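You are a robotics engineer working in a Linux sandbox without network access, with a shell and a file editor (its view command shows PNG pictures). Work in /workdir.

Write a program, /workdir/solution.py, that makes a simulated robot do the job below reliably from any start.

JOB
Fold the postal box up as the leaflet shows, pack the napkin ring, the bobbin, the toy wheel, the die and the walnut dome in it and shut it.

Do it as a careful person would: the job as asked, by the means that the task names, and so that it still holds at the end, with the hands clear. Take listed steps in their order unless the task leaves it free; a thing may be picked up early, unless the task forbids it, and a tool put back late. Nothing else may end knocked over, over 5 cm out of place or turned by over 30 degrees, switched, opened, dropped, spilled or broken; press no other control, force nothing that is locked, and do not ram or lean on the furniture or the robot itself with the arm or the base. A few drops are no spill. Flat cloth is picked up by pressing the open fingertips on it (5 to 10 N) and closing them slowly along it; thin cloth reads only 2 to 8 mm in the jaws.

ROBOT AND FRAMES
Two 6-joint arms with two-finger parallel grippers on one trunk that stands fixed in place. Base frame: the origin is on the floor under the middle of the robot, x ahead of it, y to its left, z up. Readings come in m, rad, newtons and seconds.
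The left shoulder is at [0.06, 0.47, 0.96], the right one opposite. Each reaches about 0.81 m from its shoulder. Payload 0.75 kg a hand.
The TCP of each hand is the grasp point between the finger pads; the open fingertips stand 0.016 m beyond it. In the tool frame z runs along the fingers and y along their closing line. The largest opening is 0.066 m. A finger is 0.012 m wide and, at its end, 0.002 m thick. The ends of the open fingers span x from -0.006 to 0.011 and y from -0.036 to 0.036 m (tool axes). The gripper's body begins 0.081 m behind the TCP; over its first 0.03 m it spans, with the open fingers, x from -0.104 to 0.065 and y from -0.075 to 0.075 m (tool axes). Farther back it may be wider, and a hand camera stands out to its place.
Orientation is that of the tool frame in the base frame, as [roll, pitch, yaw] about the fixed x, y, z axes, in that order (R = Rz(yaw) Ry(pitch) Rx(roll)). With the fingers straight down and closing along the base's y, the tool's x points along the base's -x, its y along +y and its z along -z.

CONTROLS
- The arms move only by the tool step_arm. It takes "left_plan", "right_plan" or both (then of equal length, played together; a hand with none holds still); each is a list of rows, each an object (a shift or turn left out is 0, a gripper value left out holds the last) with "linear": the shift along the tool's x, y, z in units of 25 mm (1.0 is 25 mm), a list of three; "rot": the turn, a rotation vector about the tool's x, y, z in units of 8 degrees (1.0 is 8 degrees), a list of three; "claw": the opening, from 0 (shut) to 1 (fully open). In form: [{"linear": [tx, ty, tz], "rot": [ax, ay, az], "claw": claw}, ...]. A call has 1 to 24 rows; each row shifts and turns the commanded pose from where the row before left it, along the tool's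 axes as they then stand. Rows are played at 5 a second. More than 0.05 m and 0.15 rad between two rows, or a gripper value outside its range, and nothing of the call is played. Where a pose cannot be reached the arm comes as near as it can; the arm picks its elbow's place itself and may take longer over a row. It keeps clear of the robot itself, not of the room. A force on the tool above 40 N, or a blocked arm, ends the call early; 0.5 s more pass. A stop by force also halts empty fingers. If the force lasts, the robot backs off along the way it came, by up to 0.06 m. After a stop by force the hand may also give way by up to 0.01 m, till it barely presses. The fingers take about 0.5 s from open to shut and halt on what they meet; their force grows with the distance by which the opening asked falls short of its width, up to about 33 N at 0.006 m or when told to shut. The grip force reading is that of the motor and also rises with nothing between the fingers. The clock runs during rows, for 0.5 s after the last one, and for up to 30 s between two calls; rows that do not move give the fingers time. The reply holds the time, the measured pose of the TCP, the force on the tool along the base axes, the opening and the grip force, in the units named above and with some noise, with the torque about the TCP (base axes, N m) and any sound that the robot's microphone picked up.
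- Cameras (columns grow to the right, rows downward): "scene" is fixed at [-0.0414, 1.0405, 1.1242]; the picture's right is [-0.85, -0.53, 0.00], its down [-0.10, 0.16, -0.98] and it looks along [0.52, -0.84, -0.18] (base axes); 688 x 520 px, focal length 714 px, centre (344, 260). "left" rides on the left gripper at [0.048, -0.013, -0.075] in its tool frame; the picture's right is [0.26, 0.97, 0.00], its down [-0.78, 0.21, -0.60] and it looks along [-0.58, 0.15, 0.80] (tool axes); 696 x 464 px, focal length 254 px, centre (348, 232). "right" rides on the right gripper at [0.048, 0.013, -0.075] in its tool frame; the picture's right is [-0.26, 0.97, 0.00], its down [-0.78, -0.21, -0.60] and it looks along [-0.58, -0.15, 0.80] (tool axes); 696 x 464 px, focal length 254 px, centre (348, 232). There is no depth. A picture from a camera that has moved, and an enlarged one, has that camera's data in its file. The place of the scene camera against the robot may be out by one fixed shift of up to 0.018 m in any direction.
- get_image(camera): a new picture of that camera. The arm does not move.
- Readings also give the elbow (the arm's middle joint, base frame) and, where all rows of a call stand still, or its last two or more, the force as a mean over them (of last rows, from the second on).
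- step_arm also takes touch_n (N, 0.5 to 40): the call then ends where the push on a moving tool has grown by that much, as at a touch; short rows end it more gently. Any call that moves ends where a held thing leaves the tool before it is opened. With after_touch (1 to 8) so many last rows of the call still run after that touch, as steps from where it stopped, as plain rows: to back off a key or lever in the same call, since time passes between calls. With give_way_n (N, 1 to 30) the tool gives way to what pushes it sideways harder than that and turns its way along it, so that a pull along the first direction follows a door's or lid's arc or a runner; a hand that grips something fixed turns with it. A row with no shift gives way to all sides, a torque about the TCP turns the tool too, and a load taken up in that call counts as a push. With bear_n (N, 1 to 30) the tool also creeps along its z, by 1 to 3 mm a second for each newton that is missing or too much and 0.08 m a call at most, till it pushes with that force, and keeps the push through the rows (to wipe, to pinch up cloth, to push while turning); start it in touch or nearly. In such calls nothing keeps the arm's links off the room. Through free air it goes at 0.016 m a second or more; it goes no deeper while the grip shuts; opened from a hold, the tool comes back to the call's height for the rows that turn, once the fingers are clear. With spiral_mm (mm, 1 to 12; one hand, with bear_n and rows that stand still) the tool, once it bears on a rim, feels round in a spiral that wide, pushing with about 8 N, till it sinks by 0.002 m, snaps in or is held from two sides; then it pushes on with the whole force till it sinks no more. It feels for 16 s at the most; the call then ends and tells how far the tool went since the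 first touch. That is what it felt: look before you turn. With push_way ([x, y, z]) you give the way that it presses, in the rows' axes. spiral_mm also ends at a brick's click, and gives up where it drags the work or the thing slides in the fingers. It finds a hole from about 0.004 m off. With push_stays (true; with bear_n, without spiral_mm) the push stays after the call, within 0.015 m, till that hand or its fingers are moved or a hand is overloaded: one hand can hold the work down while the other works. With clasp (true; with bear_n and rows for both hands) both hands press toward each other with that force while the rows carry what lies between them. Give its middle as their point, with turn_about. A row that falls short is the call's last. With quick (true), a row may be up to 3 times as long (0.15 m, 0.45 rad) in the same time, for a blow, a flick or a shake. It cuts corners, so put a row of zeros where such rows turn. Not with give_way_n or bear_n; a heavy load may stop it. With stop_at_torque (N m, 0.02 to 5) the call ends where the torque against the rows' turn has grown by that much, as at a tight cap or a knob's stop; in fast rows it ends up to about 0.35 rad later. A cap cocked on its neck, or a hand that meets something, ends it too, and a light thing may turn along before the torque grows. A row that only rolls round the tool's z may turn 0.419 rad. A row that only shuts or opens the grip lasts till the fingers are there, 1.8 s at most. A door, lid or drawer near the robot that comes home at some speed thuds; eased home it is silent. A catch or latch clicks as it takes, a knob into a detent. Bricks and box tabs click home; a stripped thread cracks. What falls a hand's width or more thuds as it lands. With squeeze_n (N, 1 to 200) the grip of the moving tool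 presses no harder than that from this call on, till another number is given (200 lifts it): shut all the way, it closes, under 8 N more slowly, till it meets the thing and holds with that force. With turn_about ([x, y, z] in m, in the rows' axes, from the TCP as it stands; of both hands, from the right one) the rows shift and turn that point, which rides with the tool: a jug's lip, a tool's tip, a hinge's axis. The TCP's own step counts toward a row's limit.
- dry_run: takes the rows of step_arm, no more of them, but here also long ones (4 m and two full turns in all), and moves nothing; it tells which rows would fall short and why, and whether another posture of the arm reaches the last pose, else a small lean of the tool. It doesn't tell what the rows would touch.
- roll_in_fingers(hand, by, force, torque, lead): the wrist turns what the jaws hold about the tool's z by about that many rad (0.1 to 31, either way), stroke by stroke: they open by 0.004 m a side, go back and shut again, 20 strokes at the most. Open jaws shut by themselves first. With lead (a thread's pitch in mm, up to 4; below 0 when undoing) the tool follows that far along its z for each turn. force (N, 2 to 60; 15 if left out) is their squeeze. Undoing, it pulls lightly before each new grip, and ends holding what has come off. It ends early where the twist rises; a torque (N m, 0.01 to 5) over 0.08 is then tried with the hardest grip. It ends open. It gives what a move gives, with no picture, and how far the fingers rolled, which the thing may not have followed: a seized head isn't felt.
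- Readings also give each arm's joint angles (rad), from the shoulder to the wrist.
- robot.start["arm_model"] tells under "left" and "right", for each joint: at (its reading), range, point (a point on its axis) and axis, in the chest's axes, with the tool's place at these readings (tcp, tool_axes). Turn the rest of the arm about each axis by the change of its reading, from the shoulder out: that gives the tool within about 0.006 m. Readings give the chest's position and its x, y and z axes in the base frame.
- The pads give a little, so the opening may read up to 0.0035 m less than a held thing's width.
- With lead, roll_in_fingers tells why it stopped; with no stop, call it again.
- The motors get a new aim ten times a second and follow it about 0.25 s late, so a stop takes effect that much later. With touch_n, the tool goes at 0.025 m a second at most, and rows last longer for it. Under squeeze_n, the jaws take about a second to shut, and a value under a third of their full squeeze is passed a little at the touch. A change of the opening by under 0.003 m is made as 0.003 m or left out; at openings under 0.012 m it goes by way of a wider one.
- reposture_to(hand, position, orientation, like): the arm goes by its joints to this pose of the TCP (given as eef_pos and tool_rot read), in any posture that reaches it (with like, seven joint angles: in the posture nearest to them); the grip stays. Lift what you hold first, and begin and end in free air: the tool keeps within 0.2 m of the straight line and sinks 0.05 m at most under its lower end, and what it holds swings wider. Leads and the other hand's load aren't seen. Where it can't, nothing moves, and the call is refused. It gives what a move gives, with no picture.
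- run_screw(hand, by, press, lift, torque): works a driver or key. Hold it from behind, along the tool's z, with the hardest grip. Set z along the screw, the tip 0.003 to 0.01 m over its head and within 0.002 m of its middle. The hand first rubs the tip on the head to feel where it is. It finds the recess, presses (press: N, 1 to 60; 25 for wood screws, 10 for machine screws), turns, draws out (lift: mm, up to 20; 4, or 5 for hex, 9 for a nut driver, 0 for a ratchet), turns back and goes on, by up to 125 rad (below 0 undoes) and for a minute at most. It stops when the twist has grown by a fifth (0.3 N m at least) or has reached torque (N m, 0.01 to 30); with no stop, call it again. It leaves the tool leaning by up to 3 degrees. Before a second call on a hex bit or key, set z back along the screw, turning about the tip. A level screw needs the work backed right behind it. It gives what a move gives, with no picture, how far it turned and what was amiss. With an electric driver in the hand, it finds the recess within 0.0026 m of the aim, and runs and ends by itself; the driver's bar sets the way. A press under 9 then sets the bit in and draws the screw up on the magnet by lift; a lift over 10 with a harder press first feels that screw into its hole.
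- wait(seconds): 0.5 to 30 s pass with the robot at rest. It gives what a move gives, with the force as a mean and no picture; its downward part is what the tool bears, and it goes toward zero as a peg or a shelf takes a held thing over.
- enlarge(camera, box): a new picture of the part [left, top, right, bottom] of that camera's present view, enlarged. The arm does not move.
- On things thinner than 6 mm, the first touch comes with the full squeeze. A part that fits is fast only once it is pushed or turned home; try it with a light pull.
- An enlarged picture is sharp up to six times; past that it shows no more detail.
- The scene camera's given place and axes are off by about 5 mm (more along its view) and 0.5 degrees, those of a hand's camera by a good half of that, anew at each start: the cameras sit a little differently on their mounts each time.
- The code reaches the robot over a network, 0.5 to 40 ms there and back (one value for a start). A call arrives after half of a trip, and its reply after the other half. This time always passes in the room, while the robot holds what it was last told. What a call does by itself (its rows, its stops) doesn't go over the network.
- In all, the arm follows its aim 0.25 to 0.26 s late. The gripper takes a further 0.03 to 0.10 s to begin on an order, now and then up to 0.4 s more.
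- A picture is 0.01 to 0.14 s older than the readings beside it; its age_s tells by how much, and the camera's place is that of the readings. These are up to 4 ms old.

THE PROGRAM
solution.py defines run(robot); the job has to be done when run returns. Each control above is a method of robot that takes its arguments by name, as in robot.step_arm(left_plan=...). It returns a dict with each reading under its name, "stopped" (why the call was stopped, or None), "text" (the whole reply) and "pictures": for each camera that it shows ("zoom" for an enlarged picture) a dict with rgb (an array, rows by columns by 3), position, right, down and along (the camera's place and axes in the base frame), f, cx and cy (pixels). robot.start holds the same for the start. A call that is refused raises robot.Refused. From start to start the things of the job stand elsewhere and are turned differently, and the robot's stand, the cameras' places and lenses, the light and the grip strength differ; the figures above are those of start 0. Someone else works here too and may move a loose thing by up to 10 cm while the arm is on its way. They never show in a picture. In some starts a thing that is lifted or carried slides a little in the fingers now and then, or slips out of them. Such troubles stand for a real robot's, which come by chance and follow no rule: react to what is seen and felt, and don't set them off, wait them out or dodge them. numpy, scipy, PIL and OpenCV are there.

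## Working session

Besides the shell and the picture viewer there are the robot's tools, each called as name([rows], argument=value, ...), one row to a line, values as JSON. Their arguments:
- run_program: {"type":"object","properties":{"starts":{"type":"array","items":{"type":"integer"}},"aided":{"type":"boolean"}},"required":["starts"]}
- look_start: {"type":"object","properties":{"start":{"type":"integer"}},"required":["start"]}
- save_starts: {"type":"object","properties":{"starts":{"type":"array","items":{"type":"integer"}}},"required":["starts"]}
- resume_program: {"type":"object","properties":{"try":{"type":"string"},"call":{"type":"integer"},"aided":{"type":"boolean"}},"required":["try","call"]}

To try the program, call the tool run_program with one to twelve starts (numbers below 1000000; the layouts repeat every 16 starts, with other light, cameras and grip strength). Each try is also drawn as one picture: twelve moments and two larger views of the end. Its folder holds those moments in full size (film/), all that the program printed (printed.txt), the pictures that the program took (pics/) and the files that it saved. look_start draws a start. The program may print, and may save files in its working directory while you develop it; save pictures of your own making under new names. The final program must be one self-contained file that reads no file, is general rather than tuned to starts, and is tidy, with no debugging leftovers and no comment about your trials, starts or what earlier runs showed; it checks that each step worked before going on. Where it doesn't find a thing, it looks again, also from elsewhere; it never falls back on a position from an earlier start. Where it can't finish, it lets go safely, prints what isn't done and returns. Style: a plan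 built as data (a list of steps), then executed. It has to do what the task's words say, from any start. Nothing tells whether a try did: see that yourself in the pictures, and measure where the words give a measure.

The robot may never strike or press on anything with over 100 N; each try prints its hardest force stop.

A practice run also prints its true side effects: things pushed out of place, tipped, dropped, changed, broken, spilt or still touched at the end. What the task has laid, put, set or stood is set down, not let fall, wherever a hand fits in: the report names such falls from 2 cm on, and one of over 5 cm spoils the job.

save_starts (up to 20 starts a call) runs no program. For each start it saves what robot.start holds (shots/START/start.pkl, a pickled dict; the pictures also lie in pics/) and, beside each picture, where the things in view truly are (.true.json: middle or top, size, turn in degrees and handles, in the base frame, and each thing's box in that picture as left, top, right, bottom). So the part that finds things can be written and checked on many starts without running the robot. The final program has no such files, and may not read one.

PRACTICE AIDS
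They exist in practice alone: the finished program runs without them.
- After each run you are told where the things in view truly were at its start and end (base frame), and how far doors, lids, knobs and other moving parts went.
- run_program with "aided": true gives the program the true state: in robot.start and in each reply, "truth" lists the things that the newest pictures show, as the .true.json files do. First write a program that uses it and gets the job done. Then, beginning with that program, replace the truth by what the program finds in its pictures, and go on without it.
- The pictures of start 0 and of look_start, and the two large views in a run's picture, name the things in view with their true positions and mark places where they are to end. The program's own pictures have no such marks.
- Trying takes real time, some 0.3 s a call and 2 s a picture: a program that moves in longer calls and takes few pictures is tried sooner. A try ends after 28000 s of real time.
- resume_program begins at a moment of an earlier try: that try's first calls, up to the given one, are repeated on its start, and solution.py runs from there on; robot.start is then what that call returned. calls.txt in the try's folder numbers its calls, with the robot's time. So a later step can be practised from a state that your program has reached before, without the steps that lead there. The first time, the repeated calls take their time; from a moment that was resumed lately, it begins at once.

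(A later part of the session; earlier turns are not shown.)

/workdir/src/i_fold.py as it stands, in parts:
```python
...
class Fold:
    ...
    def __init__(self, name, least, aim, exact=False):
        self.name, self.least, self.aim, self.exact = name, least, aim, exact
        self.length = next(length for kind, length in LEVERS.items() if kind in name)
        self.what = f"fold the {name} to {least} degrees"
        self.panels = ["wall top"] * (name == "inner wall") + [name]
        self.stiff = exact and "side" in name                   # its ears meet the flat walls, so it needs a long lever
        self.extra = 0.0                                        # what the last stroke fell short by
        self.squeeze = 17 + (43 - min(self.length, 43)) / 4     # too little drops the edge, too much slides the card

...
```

```bash
cd /workdir; for n in 1 2 3 4 5 6; do echo "== $n"; grep -E "MARK|Trying|STOP|Failed|Error|Exit" runs/091_start$n/out.txt | sed -E 's/fold the //; s/ degrees//; s/MARK //' | cut -c1-110 | awk '{printf "%s | ", $0} END {print ""}'; done
```

```text
== 1
21 44s 28s  [0] right side to 24 | 91 187s 147s  [1] right side to 55 | 112 225s 172s  [2] right side to 84 | 134 257s 195s  [3] left side to 24 | 154 292s 217s  [4] left side to 55 | 175 329s 241s  [5] left side to 84 | 196 362s 263s  [6] turn the right front ear in | 219 404s 291s  [7] turn the left front ear in | Trying to turn the left front ear in: the right arm fell short. | 262 485s 343s  [8] turn the right back ear in | 312 583s 403s  [9] turn the left back ear in | Trying to turn the left back ear in: the ear is not in the fingers. | 377 694s 477s  [10] inner wall to 16 | 417 768s 519s  [11] inner wall to 45 | 531 990s 647s  [12] inner wall to 72 | 566 1057s 685s  [13] lock the front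 wall | Trying to lock the front wall: the finger does not get under the front wall. | Trying to lock the front wall: the finger does not get under the front wall. | Trying to lock the front wall: the finger does not get under the front wall. | Trying to lock the front wall: the finger does not get under the front wall. |     raise Failed(f"could not {step.what}") | lib.Failed: could not lock the front wall | 
== 2
26 62s 32s  [0] right side to 24 |    STOP 129 stopped in row 1 (right hand): the held thing left the tool; the commanded pose is now the measure | 137 301s 214s  [1] right side to 55 | 137 301s 214s  [2] right side to 84 | 158 334s 237s  [3] left side to 24 | 178 368s 258s  [4] left side to 55 | 199 406s 282s  [5] left side to 84 | 220 441s 306s  [6] turn the right front ear in | 242 478s 330s  [7] turn the left front ear in | Trying to turn the left front ear in: the ear is not in the fingers. | 305 596s 406s  [8] turn the right back ear in | 345 677s 456s  [9] turn the left back ear in | 368 719s 487s  [10] inner wall to 16 | 388 757s 509s  [11] inner wall to 45 |    STOP 397 stopped in row 2 (right hand): the force on the tool passed its limit at 50 N (the readings are fr | Trying to inner wall to 45: a move of the right arm was stopped in row 2 (right hand): the force on the tool p |    STOP 462 stopped in row 5 (right hand): the held thing left the tool; the commanded pose is now the measure | 471 922s 606s  [12] inner wall to 72 | 471 922s 606s  [13] lock the front wall | 532 1017s 666s  [14] right lid wing to 50 | 620 1189s 769s  [15] right lid wing to 88 | 620 1189s 769s  [16] left lid wing to 50 | 680 1304s 839s  [17] left lid wing to 88 | 680 1304s 839s  [18] lid flap to 25 | 704 1351s 865s  [19] lid flap to 50 | 704 1351s 865s  [20] lift the lid |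 740 1410s 899s  [21] raise the back wall | 760 1453s 923s  [22] pack the napkin ring |     raise Failed(f"could not {step.what}") | lib.Failed: could not pack the napkin ring | 
== 3
22 49s 27s  [0] right side to 24 | 151 306s 216s  [1] right side to 55 | 171 341s 239s  [2] right side to 84 | 191 372s 260s  [3] left side to 24 | 233 446s 309s  [4] left side to 55 | 252 479s 330s  [5] left side to 84 | 273 513s 354s  [6] turn the right front ear in | 297 556s 386s  [7] turn the left front ear in | Trying to turn the left front ear in: the box could not be brought into place. | Trying to turn the left front ear in: the box could not be brought into place. | Trying to turn the left front ear in: the box could not be brought into place. |     raise Failed(f"could not {step.what}") | lib.Failed: could not turn the left front ear in | 
== 4
25 54s 30s  [0] right side to 24 | 100 222s 166s  [1] right side to 55 | 117 250s 184s  [2] right side to 84 | 137 282s 205s  [3] left side to 24 | 189 376s 266s  [4] left side to 55 |    STOP 205 stopped in row 4 (right hand): the held thing left the tool; the commanded pose is now the measure | 212 414s 292s  [5] left side to 84 | 229 442s 311s  [6] turn the right front ear in | 252 485s 339s  [7] turn the left front ear in | 276 531s 367s  [8] turn the right back ear in | 315 610s 414s  [9] turn the left back ear in | Trying to turn the left back ear in: the right arm fell short. | 355 697s 471s  [10] inner wall to 16 | 409 796s 529s  [11] inner wall to 45 | 452 877s 579s  [12] inner wall to 72 | 471 910s 599s  [13] lock the front wall | Trying to lock the front wall: the finger does not get under the front wall. | Trying to lock the front wall: the finger does not get under the front wall. | Trying to lock the front wall: the finger does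 not get under the front wall. | Trying to lock the front wall: the finger does not get under the front wall. |     raise Failed(f"could not {step.what}") | lib.Failed: could not lock the front wall | 
== 5
26 56s 38s  [0] right side to 24 | 65 144s 116s  [1] right side to 55 | 65 144s 116s  [2] right side to 84 | 174 362s 256s  [3] left side to 24 | 194 398s 279s  [4] left side to 55 | 215 436s 302s  [5] left side to 84 |    STOP 231 stopped in row 1 (right hand): the held thing left the tool; the commanded pose is now the measure | 238 472s 324s  [6] turn the right front ear in | 263 522s 359s  [7] turn the left front ear in | Trying to turn the left front ear in: the box could not be brought into place. | Trying to turn the left front ear in: the box could not be brought into place. | Trying to turn the left front ear in: the box could not be brought into place. |     raise Failed(f"could not {step.what}") | lib.Failed: could not turn the left front ear in | 
== 6
23 49s 27s  [0] right side to 24 | 93 197s 144s  [1] right side to 55 | 113 236s 171s  [2] right side to 84 | 133 266s 191s  [3] left side to 24 |    STOP 143 stopped in row 1 (right hand): the force on the tool passed its limit at 40 N (the readings are fr | Trying to left side to 24: a move of the right arm was stopped in row 1 (right hand): the force on the tool pa | 174 338s 237s  [4] left side to 55 |    STOP 189 stopped in row 5 (right hand): the held thing left the tool; the commanded pose is now the measure | 197 382s 264s  [5] left side to 84 | 217 412s 284s  [6] turn the right front ear in | 240 455s 311s  [7] turn the left front ear in | Trying to turn the left front ear in: the ear is not in the fingers. | 293 555s 373s  [8] turn the right back ear in | 332 636s 421s  [9] turn the left back ear in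 | 357 683s 454s  [10] inner wall to 16 | Trying to inner wall to 16: the right arm fell short. | 413 794s 517s  [11] inner wall to 45 | 430 821s 534s  [12] inner wall to 72 | 430 821s 534s  [13] lock the front wall |    STOP 484 stopped in row 1 (left hand): the held thing left the tool; the commanded pose is now the measured | Trying to lock the front wall: the box is not pinned. | Trying to lock the front wall: the finger does not get under the front wall. |    STOP 599 stopped in row 2 (left hand): the held thing left the tool; the commanded pose is now the measured |    STOP 611 stopped in row 1 (left hand): the held thing left the tool; the commanded pose is now the measured | Trying to lock the front wall: the box is not pinned. |    STOP 622 stopped in row 9 (right hand): the arm was blocked (hand on something outside); the commanded pose | Trying to lock the front wall: a move of the right arm was stopped in row 9 (right hand): the arm was blocked  |     if OPT['fails']>OPT.get('maxfails',2): raise SystemExit | SystemExit | 
```

```bash
cd /workdir; cat src/i_fold.py
```

```text
# ---------------------------------------------------------------- folding a panel with one hand
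# One fingertip pins the card beside the crease while the other takes the panel's edge up and over.
# Figures here are in mm and degrees.

LEVERS = {"side": 43, "wing": 35, "flap": 34, "inner wall": 43.5}


def sin(degrees):
    return np.sin(degrees * DEG)


def cos(degrees):
    return np.cos(degrees * DEG)


def bend(angles, name):
    """How far a panel is folded. The inner wall's two creases count as one."""
    return (angles[name] + (name == "inner wall") * angles["wall top"]) / DEG


def bent(angles, name, degrees):
    if name == "inner wall":
        return {**angles, name: degrees * DEG / 2, "wall top": degrees * DEG / 2}
    return {**angles, name: degrees * DEG}


def springs_back(name, peak):
    """The angle that a panel comes to rest at after being folded so far."""
    return 0.585 * (peak - (28 if name == "inner wall" else 14)) + 3


def jaw_gap(length, angle, pin, tilt):
    """The opening at which the outer finger touches the panel, the inner tip being so far from the crease."""
    along, normal = np.array([cos(angle), sin(angle)]), np.array([sin(angle), -cos(angle)])
    pts = np.r_[np.linspace(0, length, 200)[:, None] * along + 1.5 * normal, [length * along - 1.5 * normal]]
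    across, up = ((pts - (-pin, 1.5)) @ [[cos(tilt), -sin(tilt)], [sin(tilt), cos(tilt)]]).T
    return np.max((across - np.tan(5.5 * DEG) * up)[up >= 0], initial=0)


def following(length, pin, start, first_tilt, tilt):
    """The panel's angle while its edge keeps its place on the tilting finger."""
    up = length * sin(start - first_tilt) + pin * (sin(tilt) - sin(first_tilt))
    return tilt + np.arcsin(np.clip(up / length, -1, 1)) / DEG


def prying(length, pin, start, first_tilt, most):
    """The tilts that lift the edge till closing the fingers can take over."""
    tilts = [first_tilt]
    while tilts[-1] < most and (len(tilts) < 3 or following(length, pin, start, first_tilt, tilts[-1]) - tilts[-1] < 38):
        tilts.append(min(most, tilts[-1] + min(1 + 0.25 * (tilts[-1] - first_tilt), 3)))
    return tilts[1:]


def rolling(length, pin, tilt, angle, end, most):
    """Pairs of tilt and panel angle that roll the panel over, so that the outer tip at last keeps its place on it."""
    def on_arc(a):
        return np.arctan2(lever * sin(a), pin + lever * cos(a)) / DEG

    lever = np.clip(pin * sin(most), 0.6 * length, 0.77 * length)
    top = min(most, on_arc(np.arange(90, 180)).max())
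    angles = np.linspace(angle, end, int(max((top - tilt) / 3.5, (end - angle) / 7)) + 2)[1:]
    ramp = tilt + (top - tilt) * np.minimum((angles - angle) / max(min(end, top + 70) - angle, 25), 1)
    return np.column_stack([np.where(angles > 125, np.minimum(ramp, on_arc(angles)), ramp), angles])


class Jaws:
    """Poses of a hand that closes across a crease. Places are given outwards and upwards from the crease."""

    def __init__(self, name, angles, along, flip, lean):
        two = name == "inner wall"
        at, self.out, self.up, self.axis = crease("wall top" if two else name, angles)
        self.at = at + (self.axis * along + self.out * 3.5 * two) * MM
        self.flip, self.lean = flip, lean

    def inner(self, tilt, opening, out, up=None):
        T = turn(self.axis * tilt * DEG)
        R = axes(T @ -self.up, self.flip * (T @ self.out)) @ turn(Y_ * self.lean * DEG)
        up = (1.5 + max(0, 2 * sin(tilt)) if up is None else up) + 4.8 * abs(sin(self.lean))
        return self.at + (self.out * out + self.up * up) * MM - R @ (TIP - Y_ * self.flip * opening * MM / 2), R, opening * MM

    def outer(self, tilt, opening, out, up=-1.5):
        return self.inner(tilt, opening, out - opening * cos(tilt), up - opening * sin(tilt))

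    def landed(self, world, arm):
        """The same jaws at the place along the crease where the hand has come down."""
        jaws = copy(self)
        jaws.at = self.at + self.axis * ((world.point_in_box(arm.tip()) - self.at) @ self.axis)
        return jaws

    def tip(self, world, arm, finger):
        """Where the inner (-1) or outer (1) fingertip is."""
        at = (world.point_in_box(arm.tip(finger * self.flip)) - self.at) / MM
        return at @ self.out, at @ self.up - 4.8 * abs(sin(self.lean))


class Fold:
    """One stroke, repeated if need be, that leaves a panel resting at no less than an angle."""

    tries = 5

    def __init__(self, name, least, aim, exact=False):
        self.name, self.least, self.aim, self.exact = name, least, aim, exact
        self.length = next(length for kind, length in LEVERS.items() if kind in name)
        self.what = f"fold the {name} to {least} degrees"
        self.panels = ["wall top"] * (name == "inner wall") + [name]
        self.stiff = exact and "side" in name                   # its ears meet the flat walls, so it needs a long lever
        self.extra = 0.0                                        # what the last stroke fell short by
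        self.squeeze = 17 + (43 - min(self.length, 43)) / 4     # too little drops the edge, too much slides the card

    def done(self, world):
        return bend(world.angles, self.name) >= self.least

    def result(self, angles):
        return bent(angles, self.name, max(self.aim, bend(angles, self.name)))

    def reach(self, start):
        """Where the outer tip passes the edge and comes down, the opening, the first tilt and the stroke's last angle."""
        passing = self.length * cos(start) + 4 + 2 * sin(start)
        out = passing - 4 * self.stiff
        opening = 66 if self.stiff else min(66, out + self.length + 2)
        end = 150 if self.stiff else 180 if opening - out > 0.85 * self.length else 135
        if self.exact:
            end = min(end, (self.aim + self.extra - springs_back(self.name, 0)) / 0.585 + 4)
        return passing, out, opening, -np.arcsin(3 / opening) / DEG, end

    def ways(self, angles):
        start = bend(angles, self.name)
        passing, out, opening, first, end = self.reach(start)
        pin, ways = opening - out, []
        others = panel_solids(angles, 8 * MM, [NAMES[k] for k in CARRIED[self.name]])
        near = panel_solids(angles, 3 * MM, [NAMES[k] for k in CARRIED[self.name]] + ["wall top"])
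        tilts = (44, 39, 34) if start < 50 else (40, 35, 30) if self.stiff else (35, 30)
        places = (0,) if "wall" in self.name else (0, 25, -25)
        for most, along, flip, lean in product(tilts, places, (1, -1), (0, 10, -10, 20, -20, 30, -30)):
            jaws = Jaws(self.name, angles, along, flip, lean)
            last = min(end, most + 90)
            poses = [jaws.outer(first, opening, passing, 60), jaws.outer(first, opening, out),
                     jaws.inner(most * 0.6, opening - 10, -pin), jaws.inner(most, jaw_gap(self.length, last, pin, most), -pin)]
            cost = (abs(lean) / 40) ** 2 + abs(along) / 250 + (tilts[0] - most) / 35
            way = Way(poses, cost, [jaws.at, jaws.at - jaws.out * pin * MM], jaws=jaws, most=most)
            if way.room(others, near) > 0:
                ways.append(way)
        return ways

    def do(self, world, way):
        arm, jaws, length = world.arms[way.hand], way.jaws, self.length
        passing, out, opening, tilt, end = self.reach(bend(world.angles, self.name))
        world.travel(arm.hand, world.to_base(jaws.outer(tilt, opening, passing, 60)))
        world.look(arm.hand, self.panels)
        start = angle = bend(world.angles, self.name)
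        if self.done(world):
            return
        passing, out, opening, tilt, end = self.reach(start)
        landing = world.to_base((jaws.at + jaws.out * out * MM, np.eye(3)))[0]
        under = 4 * (start < 10 and distance(landing, [world.table]) > 14 * MM)     # beyond the table's edge
        tilt -= np.arcsin(under / opening) / DEG
        finger = -jaws.flip * (1 if under else 0.4)
        pose = world.to_base(jaws.outer(tilt, opening, out, -1.5 - under))
        arm.move([world.to_base(jaws.outer(tilt, opening, passing, 30)), raised(pose, 12 * MM)], free=True)
        arm.settle(*raised(pose, 9 * MM)[:2], tries=1)
        arm.move([pose], step=3 * MM, rest=0)
        arm.bear(pose, 11, finger, (1,))
        jaws, opening = jaws.landed(world, arm), arm.width / MM
        pin = -jaws.tip(world, arm, -1)[0]
        note(world, arm, "touch")
        pose, arm.opening = world.to_base(jaws.inner(tilt, opening, -pin)), arm.width
        if start - tilt < 38:
            pose = world.to_base(jaws.inner(tilt, min(opening - 3.1, jaw_gap(length, start, pin, tilt) + 1), -pin))
            arm.press([pose], 11, finger, squeeze_n=8)
            arm.boost = min(arm.boost, 3)
        arm.bear(pose, 26 if start - tilt < 38 else 20, finger, (0.8, 1))
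        note(world, arm, "down")
        pin = -jaws.tip(world, arm, -1)[0]
        inner = -pin
        if start - tilt < 38:
            tilt, angle, pin, inner = self.pry(world, arm, jaws, start, tilt, pin, way.most)
        if angle - tilt > 33:
            tilt, angle = self.roll(world, arm, jaws, tilt, angle, pin, inner, end, way.most)
        opening, inner = min(66, arm.width / MM + 8), jaws.tip(world, arm, -1)[0]
        arm.opening = arm.width + MM
        arm.press([world.to_base(jaws.inner(tilt, opening, inner))], 12, -jaws.flip)
        arm.move([world.to_base(jaws.inner(tilt, opening, inner, 10)), world.to_base(jaws.inner(0, 66, inner, 60))],
                 step=10 * MM, spin=5 * DEG)
        world.angles = bent(world.angles, self.name, max(start, springs_back(self.name, angle)))
        world.disturbed()
        was = world.to_base((jaws.at, np.eye(3)))[0]
        world.inspect(arm.hand, self.panels)
        if angle < 45:
            self.squeeze += 3 if (world.point_in_box(was) - jaws.at) @ jaws.out < 3 * MM else -2
        if start > 50:
            self.extra = np.clip(self.extra + self.aim - bend(world.angles, self.name), 0, 12)

    def pry(self, world, arm, jaws, start, first, pin, most):
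        """Pinch the edge lightly and tilt the hand about the inner tip."""
        def gap(t):
            return jaw_gap(self.length, following(self.length, pin, start, first, t), pin, t)

        squeeze, tilt = self.squeeze - 0.3 * (start - first), first
        arm.grip((gap(first) - 10) * MM, squeeze_n=squeeze)
        for _ in range(3):
            if arm.squeeze < 0.6 * squeeze:
                arm.grip(arm.opening)
        inner, inwards = jaws.tip(world, arm, -1)[0], -box_frame(world.place)[1] @ jaws.out
        pin += np.clip(arm.width / MM - gap(first) + 1.5, -8, 0)
        tilts = prying(self.length, pin, start, first, most)
        for part in np.array_split(tilts, max(1, len(tilts) // 3)):
            off = arm.width / MM - gap(tilt)
            shut = min(arm.opening, (gap(part[-1]) + off - 6) * MM)
            shut = arm.opening if arm.opening - shut < 0.1 * MM else min(shut, arm.opening - 3.1 * MM)
            arm.play([(arm.joints_for(*world.to_base(jaws.inner(t, gap(t) + off, inner))[:2]), shut, 28, -jaws.flip,
                       inwards * np.interp(t - first, (0, 3, 8, 28), (0, 6, 6, 4))) for t in part],
                     squeeze_n=max(4, squeeze - 0.5 * max(0, part.mean() - 8)))
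            arm.adapt(28)
            tilt = part[-1]
            note(world, arm, f"pry {tilt:.0f} {gap(tilt) + off:.1f}", 2)
            if arm.width / MM - gap(tilt) - off < -4:
                break
        return tilt, following(self.length, pin, start, first, tilt), pin, inner

    def roll(self, world, arm, jaws, tilt, angle, pin, inner, end, most):
        """Close the fingers to take the panel over, then let it come back slowly."""
        def at(t, a, tight=1.5):
            gap = min(66, jaw_gap(self.length, a, pin, t))
            return *world.to_base(jaws.inner(t, gap - tight / 2, inner))[:2], max(gap - tight, 0) * MM

        angles = np.arange(angle, max(end, angle + 1))
        angle = angles[np.argmin([abs(jaw_gap(self.length, a, pin, tilt) - arm.width / MM) for a in angles])]
        arm.opening, path, passed = arm.width, rolling(self.length, pin, tilt, angle, max(end, angle + 1), most), []
        for part in np.array_split(path, (len(path) + 3) // 4):
            arm.press([at(*step) for step in part], 21, -jaws.flip, squeeze_n=12, spin=5 * DEG)
            passed += list(part)
            note(world, arm, f"roll {part[-1][0]:.0f} {part[-1][1]:.0f} {arm.opening / MM:.1f}", 2)
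            if arm.width - arm.opening > 5 * MM:
                break
        peak, arm.opening = passed[-1][1], arm.width
        if self.stiff and peak > 140:
            peak = self.crush(world, arm, jaws, passed[-1][0])
        loose = max(max(t for t, _ in passed) + 35, springs_back(self.name, peak) + 8)
        back = [step for step in passed[::-1] if step[1] > loose][1::2]
        back.append((back[-1][0] if back else passed[-1][0], min(loose, peak)))
        arm.press([at(*step, 0) for step in back], 15, -jaws.flip, spin=6 * DEG, step=8 * MM)
        return back[-1][0], peak

    def crush(self, world, arm, jaws, tilt):
        """Bear on the panel with the outer fingertip alone. Gives the angle that it goes to."""
        out, up = jaws.tip(world, arm, 1)
        pose = world.to_base(jaws.outer(tilt - 12, arm.width / MM, out - 1.5, up - 3))
        arm.boost = 0.0
        for force in (20, 25 + self.extra / 3, 28 + self.extra / 3, 28 + self.extra / 3):
            if arm.force[2] < 28:
                arm.press([pose], force, jaws.flip, squeeze_n=22, spin=6.5 * DEG)
                arm.boost = min(arm.boost, 3)
                note(world, arm, "crush")
        out, up = jaws.tip(world, arm, 1)
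        return np.arctan2(up - 3, out) / DEG
```

```bash
cd /workdir; sed -n 1,330p src/j_two.py
```

```text
# ---------------------------------------------------------------- steps for two hands
# The card springs back harder than the box is heavy, so one hand pins the box while the other works.

def pins(spots, solids, for_fingers, sides=range(0, 360, 30)):
    """Ways to pin the box with shut fingertips at one of these points (mm), leaning to one of these sides."""
    ways = []
    for spot, lean, side, yaw in product(spots, (0, 12, 22, 32, 41), sides, range(0, 360, 90)):
        if lean or side < sides[0] + 70:
            at = np.array(spot) * MM + UP * 4.8 * MM * sin(lean)
            pose = tool_at(at, leaning(lean * DEG, level(side * DEG)), level((side + yaw) * DEG), 0, 4 * MM)
            way = Way([raised(pose, 0.06), pose], (lean / 60) ** 2, [at * [1, 1, 0]])
            if way.room(solids, for_fingers) > 0:
                ways.append(way)
    return ways


def take_places(world, way, pose, force):
    """Bring the working hand to its first pose and pin the box with the other."""
    holder = way.holders[0]
    above = world.to_base(holder.pose(0))
    if world.crowded(way.hand, pose) and world.crowded(holder.hand, above):
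        world.rest(holder.hand)
    elif world.crowded(way.hand, pose):
        world.travel(holder.hand, above)
    world.travel(way.hand, pose)
    pin(world, holder, force)


def pin(world, way, force):
    arm = world.arms[way.hand]
    world.travel(arm.hand, world.to_base(way.pose(0)))
    world.look(arm.hand)
    pose = world.to_base(way.pose(1))
    arm.move([raised(pose, 10 * MM)], step=12 * MM, free=True)
    arm.settle(*raised(pose, 7 * MM)[:2], tries=1)
    arm.move([pose], step=4 * MM, rest=0)
    arm.bear(pose, force)
    arm.eased = 0
    note(world, arm, "pin")
    if arm.force[2] < 0.5 * force or arm.pose()[0][2] < pose[0][2] - 8 * MM:
        raise Failed("the box is not pinned")


def unpin(world, way):
    """Lift the pinning hand and draw it away from the other."""
    arm = world.arms[way.hand]
    p, R = arm.pose(arm.goal)
    away = unit(unit((p - arm.other.pose()[0]) * [1, 1, 0]) + 0.5 * unit((shoulder(arm.hand) - p) * [1, 1, 0]))
    for far in (1, 0.5, 0):
        poses = [(p + UP * up + away * out * far, R) for up, out in ((0.015, 0), (0.06, 0.02), (0.075, 0.07))]
        if joint_margin(np.array([arm.joints_for(*pose) for pose in poses])) > -0.05:
            break
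    arm.move(poses, step=20 * MM)


class Ear:
    """Take an ear by its faces and swing it in about its upright crease, far enough to stay."""

    tries = 3
    GRIP = 36, 24                                               # from the crease and from the base

    def __init__(self, name):
        self.name, self.side = name, name.split()[0] + " side"
        self.what, self.panels = f"turn the {name} in", [self.side, name]

    def done(self, world):
        return bend(world.angles, self.name) > 68

    def result(self, angles):
        return bent(angles, self.name, 80)

    def pose(self, flip, lean, side, angle, lift=0.0, opening=0.0):
        u, v = 1 if "front" in self.name else -1, 1 if "right" in self.name else -1
        E, t = panel_frames({self.side: side * DEG, self.name: angle * DEG})[self.name]
        R = turn(unit(cross(E @ (u, 0, 0), UP)) * lean * DEG) @ axes(E @ (0, -v, 0), flip * E[:, 2])
        at = E @ (u * (83.2 + self.GRIP[0]), v * (81.5 + self.GRIP[1]), 0) * MM + t
        return at - R @ TIP + UP * lift * MM, R, opening * MM

    def ways(self, angles):
        start, corner = bend(angles, self.name), PANELS[self.name]["at"]
        spots = [spot for spot in ((160, 55, 1.5), (160, -55, 1.5), (40, 0, 1.5), (-170, 0, 1.5), (-270, 0, 1.5))
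                 if np.linalg.norm(np.array(spot) * MM - corner) > 0.14]
        holders, ways = pins(spots, panel_solids(angles, 8 * MM), panel_solids(angles, 4 * MM)), []
        before = np.array([holder.support[0, 0] > corner[0] for holder in holders])
        for *grip, role in product((1, -1), (0, 10, -10), ("front", "back")):
            way = Way([self.pose(*grip, 87, start, 45, 30), *(self.pose(*grip, 87, a) for a in np.linspace(start, 163, 7)),
                       self.pose(*grip, 87, 92, 50, 24)], abs(grip[1]) / 100, [corner * [0.8, 0.65, 0]], grip=grip)
            ways.append(way.held_by(role, holders, allowed=before == (role == "back")))
        return ways

    def do(self, world, way):
        arm = world.arms[way.hand]

        def at(*figures):
            return world.to_base(self.pose(*way.grip, *figures))

        take_places(world, way, at(bend(world.angles, self.side), bend(world.angles, self.name), 45, 30), 20)
        world.look(arm.hand, self.panels)
        rest, start = bend(world.angles, self.side), bend(world.angles, self.name)
        side = np.clip(rest, 84, 87)
        arm.move([at(rest, start, 22, 30)], free=True)
        arm.move([at(rest, start, 0, 30)], free=True)
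        arm.grip(0, squeeze_n=200)
        note(world, arm, "grip")
        if not 0.8 * MM < arm.width < 4.5 * MM:
            raise Failed("the ear is not in the fingers")
        arm.move([at(side, a, 1) for a in np.linspace(start, 163, 23)[1:]], spin=8.3 * DEG, step=12 * MM, rest=0)
        note(world, arm, "over", 2)
        arm.move([at(side, a, 1) for a in np.linspace(163, 92, 10)[1:]], spin=8.3 * DEG, step=10 * MM, rest=0)
        arm.move([at(side, 92, 1, 24)])
        arm.move([at(side, 92, 50, 24)], step=12 * MM)
        unpin(world, way.holders[0])
        world.angles = self.result(world.angles)
        world.disturbed()
        world.inspect(arm.hand, self.panels)


class Lock:
    """Sweep the front wall up with the outer fingertip and roll the inner wall over the ears with the inner."""

    tries = 4
    what = "lock the front wall"
    panels = ["front wall", "wall top", "inner wall"]

    def done(self, world):
        return bend(world.angles, "front wall") > 78 and bend(world.angles, "inner wall") > 166

    def result(self, angles):
        return {**angles, **dict.fromkeys([*self.panels, "right front ear", "left front ear"], 90 * DEG)}

    @staticmethod
    def approach(jaws, angles, tilt):
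        """Poses that come down beyond the wall, and slide the outer fingertip along the table till it is under it."""
        beyond = np.cumsum((43, 7, 43) * np.cos(np.cumsum([angles[name] for name in Lock.panels]))).max() + 10
        near = 56 if bend(angles, "front wall") < 20 else 38
        return [jaws.outer(tilt, 66, *at) for at in ((beyond, 55), (max(beyond, near), 10), (near, 4), (near, 0), (27, 0))]

    @staticmethod
    def swept(jaws, tilt, angle):
        return jaws.outer(tilt, 66, 28 * cos(angle) + 1.5 * sin(angle), 28 * sin(angle))

    @staticmethod
    def hooked(jaws, tilt, angle):
        """The pose that holds the front wall upright and the inner wall at an angle to it."""
        top = np.interp(angle, (60, 140, 180), (22, 52, 90))
        out, up = -7 * sin(top) - 30 * sin(angle) + 1.5 * cos(angle), 43 + 7 * cos(top) + 30 * cos(angle) + 1.5 * sin(angle)
        tilt = np.clip(np.arctan2(28 - up, 2.5 - out) / DEG, tilt, 5)
        return jaws.inner(tilt, (2.5 - out) / cos(tilt), out, up)

    def ways(self, angles):
        solids, ways = panel_solids(angles, 8 * MM), []
        holders = pins([(0, 0, 1.5), (-20, 0, 1.5)], solids, panel_solids(angles, 4 * MM))
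        pressers = pins([(81.2, v, 47.5) for v in (-62, 62)], solids, (), (90, 115, 245, 270))
        for tilt, along, flip, lean in product((-45, -37), (0, 22, -22), (1, -1), range(-36, 37, 9)):
            jaws = Jaws("front wall", angles, along, flip, lean)
            down, roll = self.approach(jaws, angles, tilt), [self.hooked(jaws, tilt, a) for a in (72, 105, 135, 178)]
            way = Way([*down[:2], down[-1], self.swept(jaws, tilt, 87), *roll, raised(roll[-1], 0.06)],
                      (lean / 55) ** 2 + (tilt + 45) / 40 + abs(along) / 300, [jaws.at], jaws=jaws, tilt=tilt)
            if way.room(solids) > 0:
                ways.append(way.held_by("front", holders, slice(6)).held_by("front", pressers, slice(7, 8)))
        return ways

    def do(self, world, way):
        arm, jaws, (holder, presser) = world.arms[way.hand], way.jaws, way.holders
        take_places(world, way, world.to_base(self.approach(jaws, world.angles, way.tilt)[0]), 25)
        world.look(arm.hand, self.panels)
        inwards = -box_frame(world.place)[1] @ jaws.out
        self.raise_wall(world, arm, way, inwards)
        start = bend(world.angles, "inner wall")
        for a in (min(start, 80) - 8, 78, 91, 104, 116, 128, 140, 152, 168):
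            if a == 116:
                unpin(world, holder)
            force = inwards * np.interp(a, (70, 100), (5, 0)) - UP * np.interp(a, (start, start + 20), (0, 5))
            arm.trace([world.to_base(self.hooked(jaws, way.tilt, a))], -jaws.flip * (a < 135), force, squeeze_n=200)
            note(world, arm, f"roll {a:.0f}")
            if np.linalg.norm(arm.pose(arm.goal)[0] - arm.pose()[0]) > 16 * MM:
                raise Failed("the inner wall does not go over")
        world.angles = {**self.result(world.angles), "wall top": 48 * DEG, "inner wall": 120 * DEG}
        world.place[:2] += (inwards * (2.5 - jaws.tip(world, arm, 1)[0]) * MM)[:2]
        world.disturbed(2 * MM, DEG)
        arm.clicked = False
        pin(world, presser, 29)
        for opening in (9.5, 14, 6, 14, 9.5, 14):
            note(world, arm, "pressed", 2)
            if arm.clicked:
                break
            arm.grip(opening * MM)
            if opening > 10:
                arm.other.bear(world.to_base(presser.pose(1)), 32, shares=(1,))
                note(world, arm.other, "more")
        arm.grip(26 * MM)
        unpin(world, presser)
        p, R = arm.pose()
        arm.move([(p + UP * 0.085, R)], step=12 * MM)
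        world.angles = self.result(world.angles)
        world.disturbed(8 * MM, 3 * DEG)
        world.rest(holder.hand)
        world.inspect(arm.hand, self.panels)

    def raise_wall(self, world, arm, way, inwards):
        jaws = way.jaws
        _, beyond, near, down, under = map(world.to_base, self.approach(jaws, world.angles, way.tilt))
        arm.move([beyond], free=True)
        arm.move([near], free=True)
        arm.bear(down, 7, jaws.flip, (1, 1))
        note(world, arm, "low", 2)
        flat = bend(world.angles, "front wall") < 20
        for share in (0.3, 0.65, 1, 1, 1):
            arm.press([(down[0] + (under[0] - down[0]) * share, *down[1:])], 6, jaws.flip, shove=inwards * (3 + 3 * flat))
            note(world, arm, "wedge")
            out = jaws.tip(world, arm, 1)[0]
            if out < 31 or (arm.pose(arm.goal)[0] - arm.pose()[0]) @ inwards > 14 * MM:
                break
        if out > 35:
            raise Failed("the finger does not get under the front wall")
        arm.trim = np.zeros(6)
        for arc in ((8, 16, 24, 32, 40), (48, 55, 62, 68), (74, 79, 83), (86,)):
            force = 7 * (inwards * sin(arc[-1]) + UP * cos(arc[-1]))
            arm.trace([world.to_base(self.swept(jaws, way.tilt, a)) for a in arc], jaws.flip, force, most=9)
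            note(world, arm, f"sweep {arc[-1]:.0f}")
        arm.insist(world.to_base(self.swept(jaws, way.tilt, 87)), jaws.flip, force)
        note(world, arm, "upright", 2)
        if jaws.tip(world, arm, 1)[1] > 38:
            raise Failed("the finger is too high on the front wall")


def lid_height(angles):
    """How high the lid's end is, mm."""
    return crease("lid flap", angles)[0][2] / MM


class Lift:
    """Take the lid by its flap and lift it, pulled taut, till its end stays off the table."""

    tries = 3
    what = "lift the lid"
    panels = ["back wall", "lid", "lid flap"]

    def done(self, world):
        return lid_height(world.angles) > 32

    def result(self, angles):
        return {**angles, "back wall": 18 * DEG}

    @staticmethod
    def pose(angles, back, along, flip, lean, out=15.0, opening=0.0):
        """The hold on the flap: as the lid lies, or with the lid straight and the back wall at an angle."""
        E, t = panel_frames(angles if back is None else {**angles, "back wall": back * DEG, "lid": 0.0})["lid flap"]
        R = axes(E[:, 0], flip * E[:, 2]) @ turn(Y_ * lean * DEG)
        return E @ (-292.4 - out, along, 0) * MM + t - R @ TIP, R, opening * MM

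    def ways(self, angles):
        solids = panel_solids(angles, 8 * MM)
        holders, ways = pins([(-25, 0, 1.5), (0, 0, 1.5)], solids, panel_solids(angles, 4 * MM)), []
        for top, along, flip, lean in product((60, 50), (0, 25, -25), (1, -1), (0, 12, -12, 24, -24)):
            grip = along, flip, lean
            way = Way([self.pose(angles, None, *grip, 65, 30), *(self.pose(angles, b, *grip) for b in (None, 25, top)),
                       self.pose(angles, top / 2 - 3, *grip, 65, 30)],
                      (lean / 45) ** 2 + abs(along) / 200 + (60 - top) / 50, [(-0.08, 0, 0)], grip=grip, top=top)
            if way.room(solids) > 0:
                ways.append(way.held_by("back", holders))
        return ways

    def do(self, world, way):
        arm = world.arms[way.hand]

        def at(back, *more):
            return world.to_base(self.pose(world.angles, back, *way.grip, *more))

        take_places(world, way, at(None, 65, 30), 25)
        world.look(arm.hand, ["lid flap"])
        arm.move([at(None, 42, 30)], free=True)
        arm.move([at(None, 15, 30)], free=True)
        arm.grip(0, squeeze_n=200)
        note(world, arm, "grip", 2)
        if not 0.8 * MM < arm.width < 4.5 * MM:
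            raise Failed("the flap is not in the fingers")
        rest, B = springs_back("back wall", way.top - 12), box_frame(world.place)[1]
        up = np.linspace(np.arcsin(lid_height(world.angles) / 206) / DEG, way.top, 16)[1:]
        for part, pull in ((up[:9], 7), (up[9:], 7), (np.linspace(way.top, rest, 7)[1:], 0)):
            arm.play([(arm.joints_for(*at(back)[:2]), 0.0, 0, 0, B @ (-cos(back), 0, sin(back)) * pull) for back in part])
            note(world, arm, f"lid {part[-1]:.0f}", 2)
        arm.grip(30 * MM)
        arm.move([at(rest, 65, 30)], step=12 * MM)
        unpin(world, way.holders[0])
        world.angles = {**world.angles, "back wall": rest * DEG}
        world.disturbed()
        world.inspect(arm.hand, self.panels)


class Raise:
    """Push the lid from behind with shut fingertips till the back wall stands."""

    tries = 3
    what = "raise the back wall"
    panels = ["back wall", "lid"]

    def done(self, world):
        return lid_height(world.angles) > 105

    def result(self, angles):
        return {**angles, "back wall": 44 * DEG, "lid": 0.0}

    @staticmethod
    def pose(back, lid, flip, side, lean, off=0.0):
        """The pose that holds the lid at these angles, or stays so many mm behind it."""
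        E, t = panel_frames({"back wall": back * DEG, "lid": lid * DEG})["lid"]
        slope, inset = min(lean - (11.5 if flip < 0 else 20), 90 - back - lid), np.interp(back + lid, (100, 140), (28, 95))
        at = E @ (-292.4, 0, -1.5) * MM + t + (inset * np.array([sin(slope), 0, -cos(slope)]) - off * X_) * MM
        R = turn(X_ * side * DEG) @ axes(leaning(lean * DEG, -X_), flip * Y_)
        return at - R @ (TIP - X_ * flip * 4.8 * MM), R, 6 * MM

    @staticmethod
    def course(angles):
        """The back wall's and the lid's angles along the way."""
        back, lid = bend(angles, "back wall"), bend(angles, "lid")
        return np.linspace((back, lid), (88, max(lid, 11) + 10 * (lid > 20)), int((88 - back) / 5) + 2)

    def swings(self, angles, course, leans):
        """The hand's figures, poses and cost for each way to push the lid along a course."""
        for hand in product((1, -1), (0, 15, -15, 28, -28), leans):
            first = self.pose(*course[0], *hand, 32)
            poses = [raised(first, 0.05), first, *(self.pose(*step, *hand) for step in course[::-4][::-1])]
            yield hand, poses, (hand[1] / 55) ** 2 + (hand[2] < leans[0]) * 0.15 + (hand[0] > 0) * 0.1

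    @staticmethod
    def passed(angles, course):
        return [solid for back, lid in course[::-4]
```

```bash
cd /workdir; sed -n 330,520p src/j_two.py
```

```text
        return [solid for back, lid in course[::-4]
                for solid in panel_solids({**angles, "back wall": back * DEG, "lid": lid * DEG}, 10 * MM)]

    def ways(self, angles):
        course, solids = self.course(angles), panel_solids(angles, 6 * MM)
        holders = pins([(0, 0, 1.5), (25, 0, 1.5)], self.passed(angles, course), panel_solids(angles, 4 * MM))
        ways = [Way(poses, cost, [(-0.08, 0, 0), (0.08, 0, 0)], figures=hand)
                for hand, poses, cost in self.swings(angles, course, (34, 24))]
        return [way.held_by("back", holders) for way in ways if way.room(solids) > 0]

    def push(self, world, way):
        """Pin the box and push the lid along its course. Gives the hand's poses as a function, and the last angles."""
        arm = world.arms[way.hand]

        def at(step, off=0.0):
            return world.to_base(self.pose(*step, *way.figures, off))

        take_places(world, way, raised(at(self.course(world.angles)[0], 32), 0.05), 22)
        world.look(arm.hand, self.panels)
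        course = self.course(world.angles)
        arm.move([at(course[0], 32)], step=10 * MM, free=True)
        for part in np.array_split(course, 2):
            arm.move([at(step) for step in part], step=16 * MM, rest=0)
            note(world, arm, f"swing {part[-1].round()}", 2)
        return at, course[-1]

    def do(self, world, way):
        arm, (at, last) = world.arms[way.hand], self.push(world, way)
        back = np.linspace(last, (42, 0), 9)[1:]
        arm.move([at(step) for step in back] + [at(back[-1], 15), raised(at(back[-1], 15), 0.05)], step=20 * MM)
        unpin(world, way.holders[0])
        world.angles = self.result(world.angles)
        world.disturbed()
        world.inspect(arm.hand, self.panels)


class Shut(Raise):
    """Lay the lid over, brace the box from behind, and tuck the flap in. Its spring is what holds the lid."""

    what = "shut the lid"
    LEVEL = np.linspace((88, 48), (88, 70), 6)[1:]              # the lid's way on once the box is no longer pinned

    def done(self, world):
        return lid_height(world.angles) < 76

    def result(self, angles):
        return {**angles, **dict.fromkeys(["back wall", "lid", "lid flap"], 90 * DEG)}

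    @staticmethod
    def course(angles):
        rising = Raise.course(angles)
        return np.vstack([rising, np.linspace(rising[-1], (88, 48), 8)[1:]]) if rising[-1, 1] < 44 else rising

    @staticmethod
    def bracing(flip, side, behind=0.0, up=0.0):
        """One fingertip on the table and the other at the back wall."""
        R = turn(X_ * side * DEG) @ axes(leaning(32 * DEG, -X_), flip * np.array([cos(32), 0, sin(32)]))
        at = np.array([-138.5 - behind, 0, up - 1.5 + 4.8 * abs(sin(side))]) * MM
        at[1] -= 0.056 * flip * R[1, 1]
        return at - R @ (TIP - Y_ * flip * 0.028), R, 0.056

    @staticmethod
    def tucking(flip, lean, slope, beyond, off=0.0, dip=22.6, opening=52):
        """One fingertip on the lid, which has this slope, and the other before the flap, so far beyond its crease."""
        E, t = panel_frames({"back wall": 88 * DEG, "lid": (92 - slope) * DEG})["lid"]
        R = axes(E @ (sin(dip), 0, cos(dip)), flip * E @ (-cos(dip), 0, sin(dip))) @ turn(Y_ * lean * DEG)
        at = E @ (-244.4 - beyond, 0, -1.5 - off - 4.8 * abs(sin(lean))) * MM + t
        return at - R @ (TIP - Y_ * flip * opening * MM / 2), R, opening * MM

    def ways(self, angles):
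        course, solids, ways = self.course(angles), panel_solids(self.result(angles), 6 * MM), []
        holders = pins([(83.2, v, 44.5) for v in (0, 35, -35)], self.passed(angles, course),
                       panel_solids(angles, 4 * MM, Lock.panels + NAMES[1:7]))
        tuckers = [Way([self.tucking(*hand, *at) for at in ((22, 30, 45), (17, -5), (9, -5), (0, -5, 0, -6, 66),
                                                              (17, 29))],
                       (hand[1] / 55) ** 2, [(0.08, 0, 0)], figures=hand)
                   for hand in product((1, -1), range(-30, 31, 10))]
        for (hand, poses, cost), flip in product(self.swings(angles, course, (32,)), (1, -1)):
            n, brace = len(poses), (flip, hand[1] * 0.7)
            poses = [*poses, self.pose(*self.LEVEL[-1], *hand), self.bracing(*brace, 15, 50), self.bracing(*brace)]
            way = Way(poses, cost, [(-0.14, 0, 0), (0.08, 0, 0)], figures=hand, brace=brace)
            if way.room(solids) > 0:
                ways.append(way.held_by("back", holders, slice(n)).held_by("back", tuckers, slice(n, None)))
        return ways

    def do(self, world, way):
        arm, (holder, tucker) = world.arms[way.hand], way.holders

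        def tucking(*figures):
            return world.to_base(self.tucking(*tucker.figures, *figures))

        at, last = self.push(world, way)
        unpin(world, holder)
        arm.move([at(step) for step in self.LEVEL if step[1] > last[1]], step=6 * MM)
        note(world, arm, "level", 2)
        world.angles = {**world.angles, "back wall": 88 * DEG, "lid": 70 * DEG}
        world.disturbed(3 * MM, DEG)
        world.travel(tucker.hand, tucking(22, 30, 45))
        world.look(tucker.hand, ["lid", "lid flap"])
        arm.other.move([tucking(22, 30, 15)], step=10 * MM, free=True)
        arm.other.move([tucking(22, 30), tucking(17, 29)], step=4 * MM)
        note(world, arm.other, "on lid", 2)
        world.angles["lid"] = 75 * DEG
        self.brace(world, arm, way)
        self.tuck(world, arm.other, tucking, tucker.figures[0])
        p, R = arm.pose()
        arm.move([(p + UP * 0.006, R), (p + UP * 0.07 - level(world.place[2]) * 0.03, R)], step=12 * MM)
        p, R = arm.other.pose()
        arm.other.move([(p + UP * 0.02, R)], step=3 * MM)
        note(world, arm.other, "off", 2)
        arm.other.move([(p + UP * 0.05 + level(world.place[2]) * 0.02, R)], step=8 * MM)
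        world.angles = self.result(world.angles)
        world.disturbed()
        world.inspect(tucker.hand, self.panels)

    def brace(self, world, arm, way):
        def at(*figures):
            return world.to_base(self.bracing(*way.brace, *figures))

        (p, R), forwards = arm.pose(arm.goal), level(world.place[2])
        arm.move([(p + UP * 0.015 - forwards * 0.008, R), (p + UP * 0.03 - forwards * 0.07, R)], step=12 * MM)
        arm.swing(arm.joints_for(*at(15, 50)[:2]), 0.056)
        arm.move([at(12, 7)], step=10 * MM, free=True)
        arm.settle(*at(2, 6)[:2], tries=1)
        arm.move([at()], step=3 * MM, rest=0)
        arm.bear(at(), 24, -way.brace[0])
        note(world, arm, "braced", 2)
        world.shift(world.place + forwards * (world.point_in_box(arm.tip(way.brace[0]))[0] + 0.0895))

    @staticmethod
    def tuck(world, arm, at, finger):
        back = -level(world.place[2])
        for beyond, force in (((24, 18, 13), 1), ((9, 5), 4), ((1, -2), 6), ((-5,), 7)):
            arm.trace([at(17, b) for b in beyond], finger, back * force - UP * 1.5, most=9)
            note(world, arm, f"tuck {beyond[-1]}")
        arm.insist(at(17, -5), finger, back * 7 - UP * 1.5)
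        note(world, arm, "tucked", 2)
        for slopes in ((15, 13, 11), (9,)):
            arm.trace([at(slope, -5) for slope in slopes], finger, back * 7 - UP * 1.5, most=9)
        arm.insist(at(9, -5), finger, back * 7 - UP * 1.5)
        note(world, arm, "entered", 2)
        arm.trim = np.zeros(6)
        arm.trace([at(9, -5, 0, dip, opening) for dip, opening in ((21, 56), (18, 61), (14, 66), (9, 66), (4, 66))],
                  -finger, -UP * 2, most=4)
        note(world, arm, "clear", 2)
        for slopes in ((7, 5, 3), (1, -1)):
            arm.trace([at(slope, -5, 0, slope - 6, 66) for slope in slopes], -finger, -UP * 5, most=6)
        arm.insist(at(-1, -5, 0, -7, 66), -finger, -UP * 5)
        note(world, arm, "home", 2)


class Home:
    """Press the lid down till it is flush with the walls."""

    tries = 3
    what = "press the lid home"
    panels = ["back wall", "lid"]

    def done(self, world):
        return lid_height(world.angles) < 49

    def result(self, angles):
        return {**angles, "back wall": 90 * DEG, "lid": 90 * DEG}

    def ways(self, angles):
        return pins([(40, v, 42.5) for v in (0, 25, -25)], panel_solids(angles, 8 * MM), ())

    def do(self, world, way):
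        arm = world.arms[way.hand]
        world.travel(arm.hand, world.to_base(way.pose(0)))
        pose = world.to_base(way.pose(1))
        arm.settle(*raised(pose, 38 * MM)[:2], tries=1)
        for heights in (range(32, 7, -4), (6, 3, 0)):
            arm.trace([raised(pose, up * MM) for up in heights], 0, -UP * 4, most=6)
        arm.insist(pose, 0, -UP * 4)
        note(world, arm, "home", 2)
        arm.move([raised(pose, 0.02), raised(pose, 0.06)])
        world.angles = self.result(world.angles)
        world.disturbed(2 * MM, DEG)
        world.inspect(arm.hand, self.panels)
```

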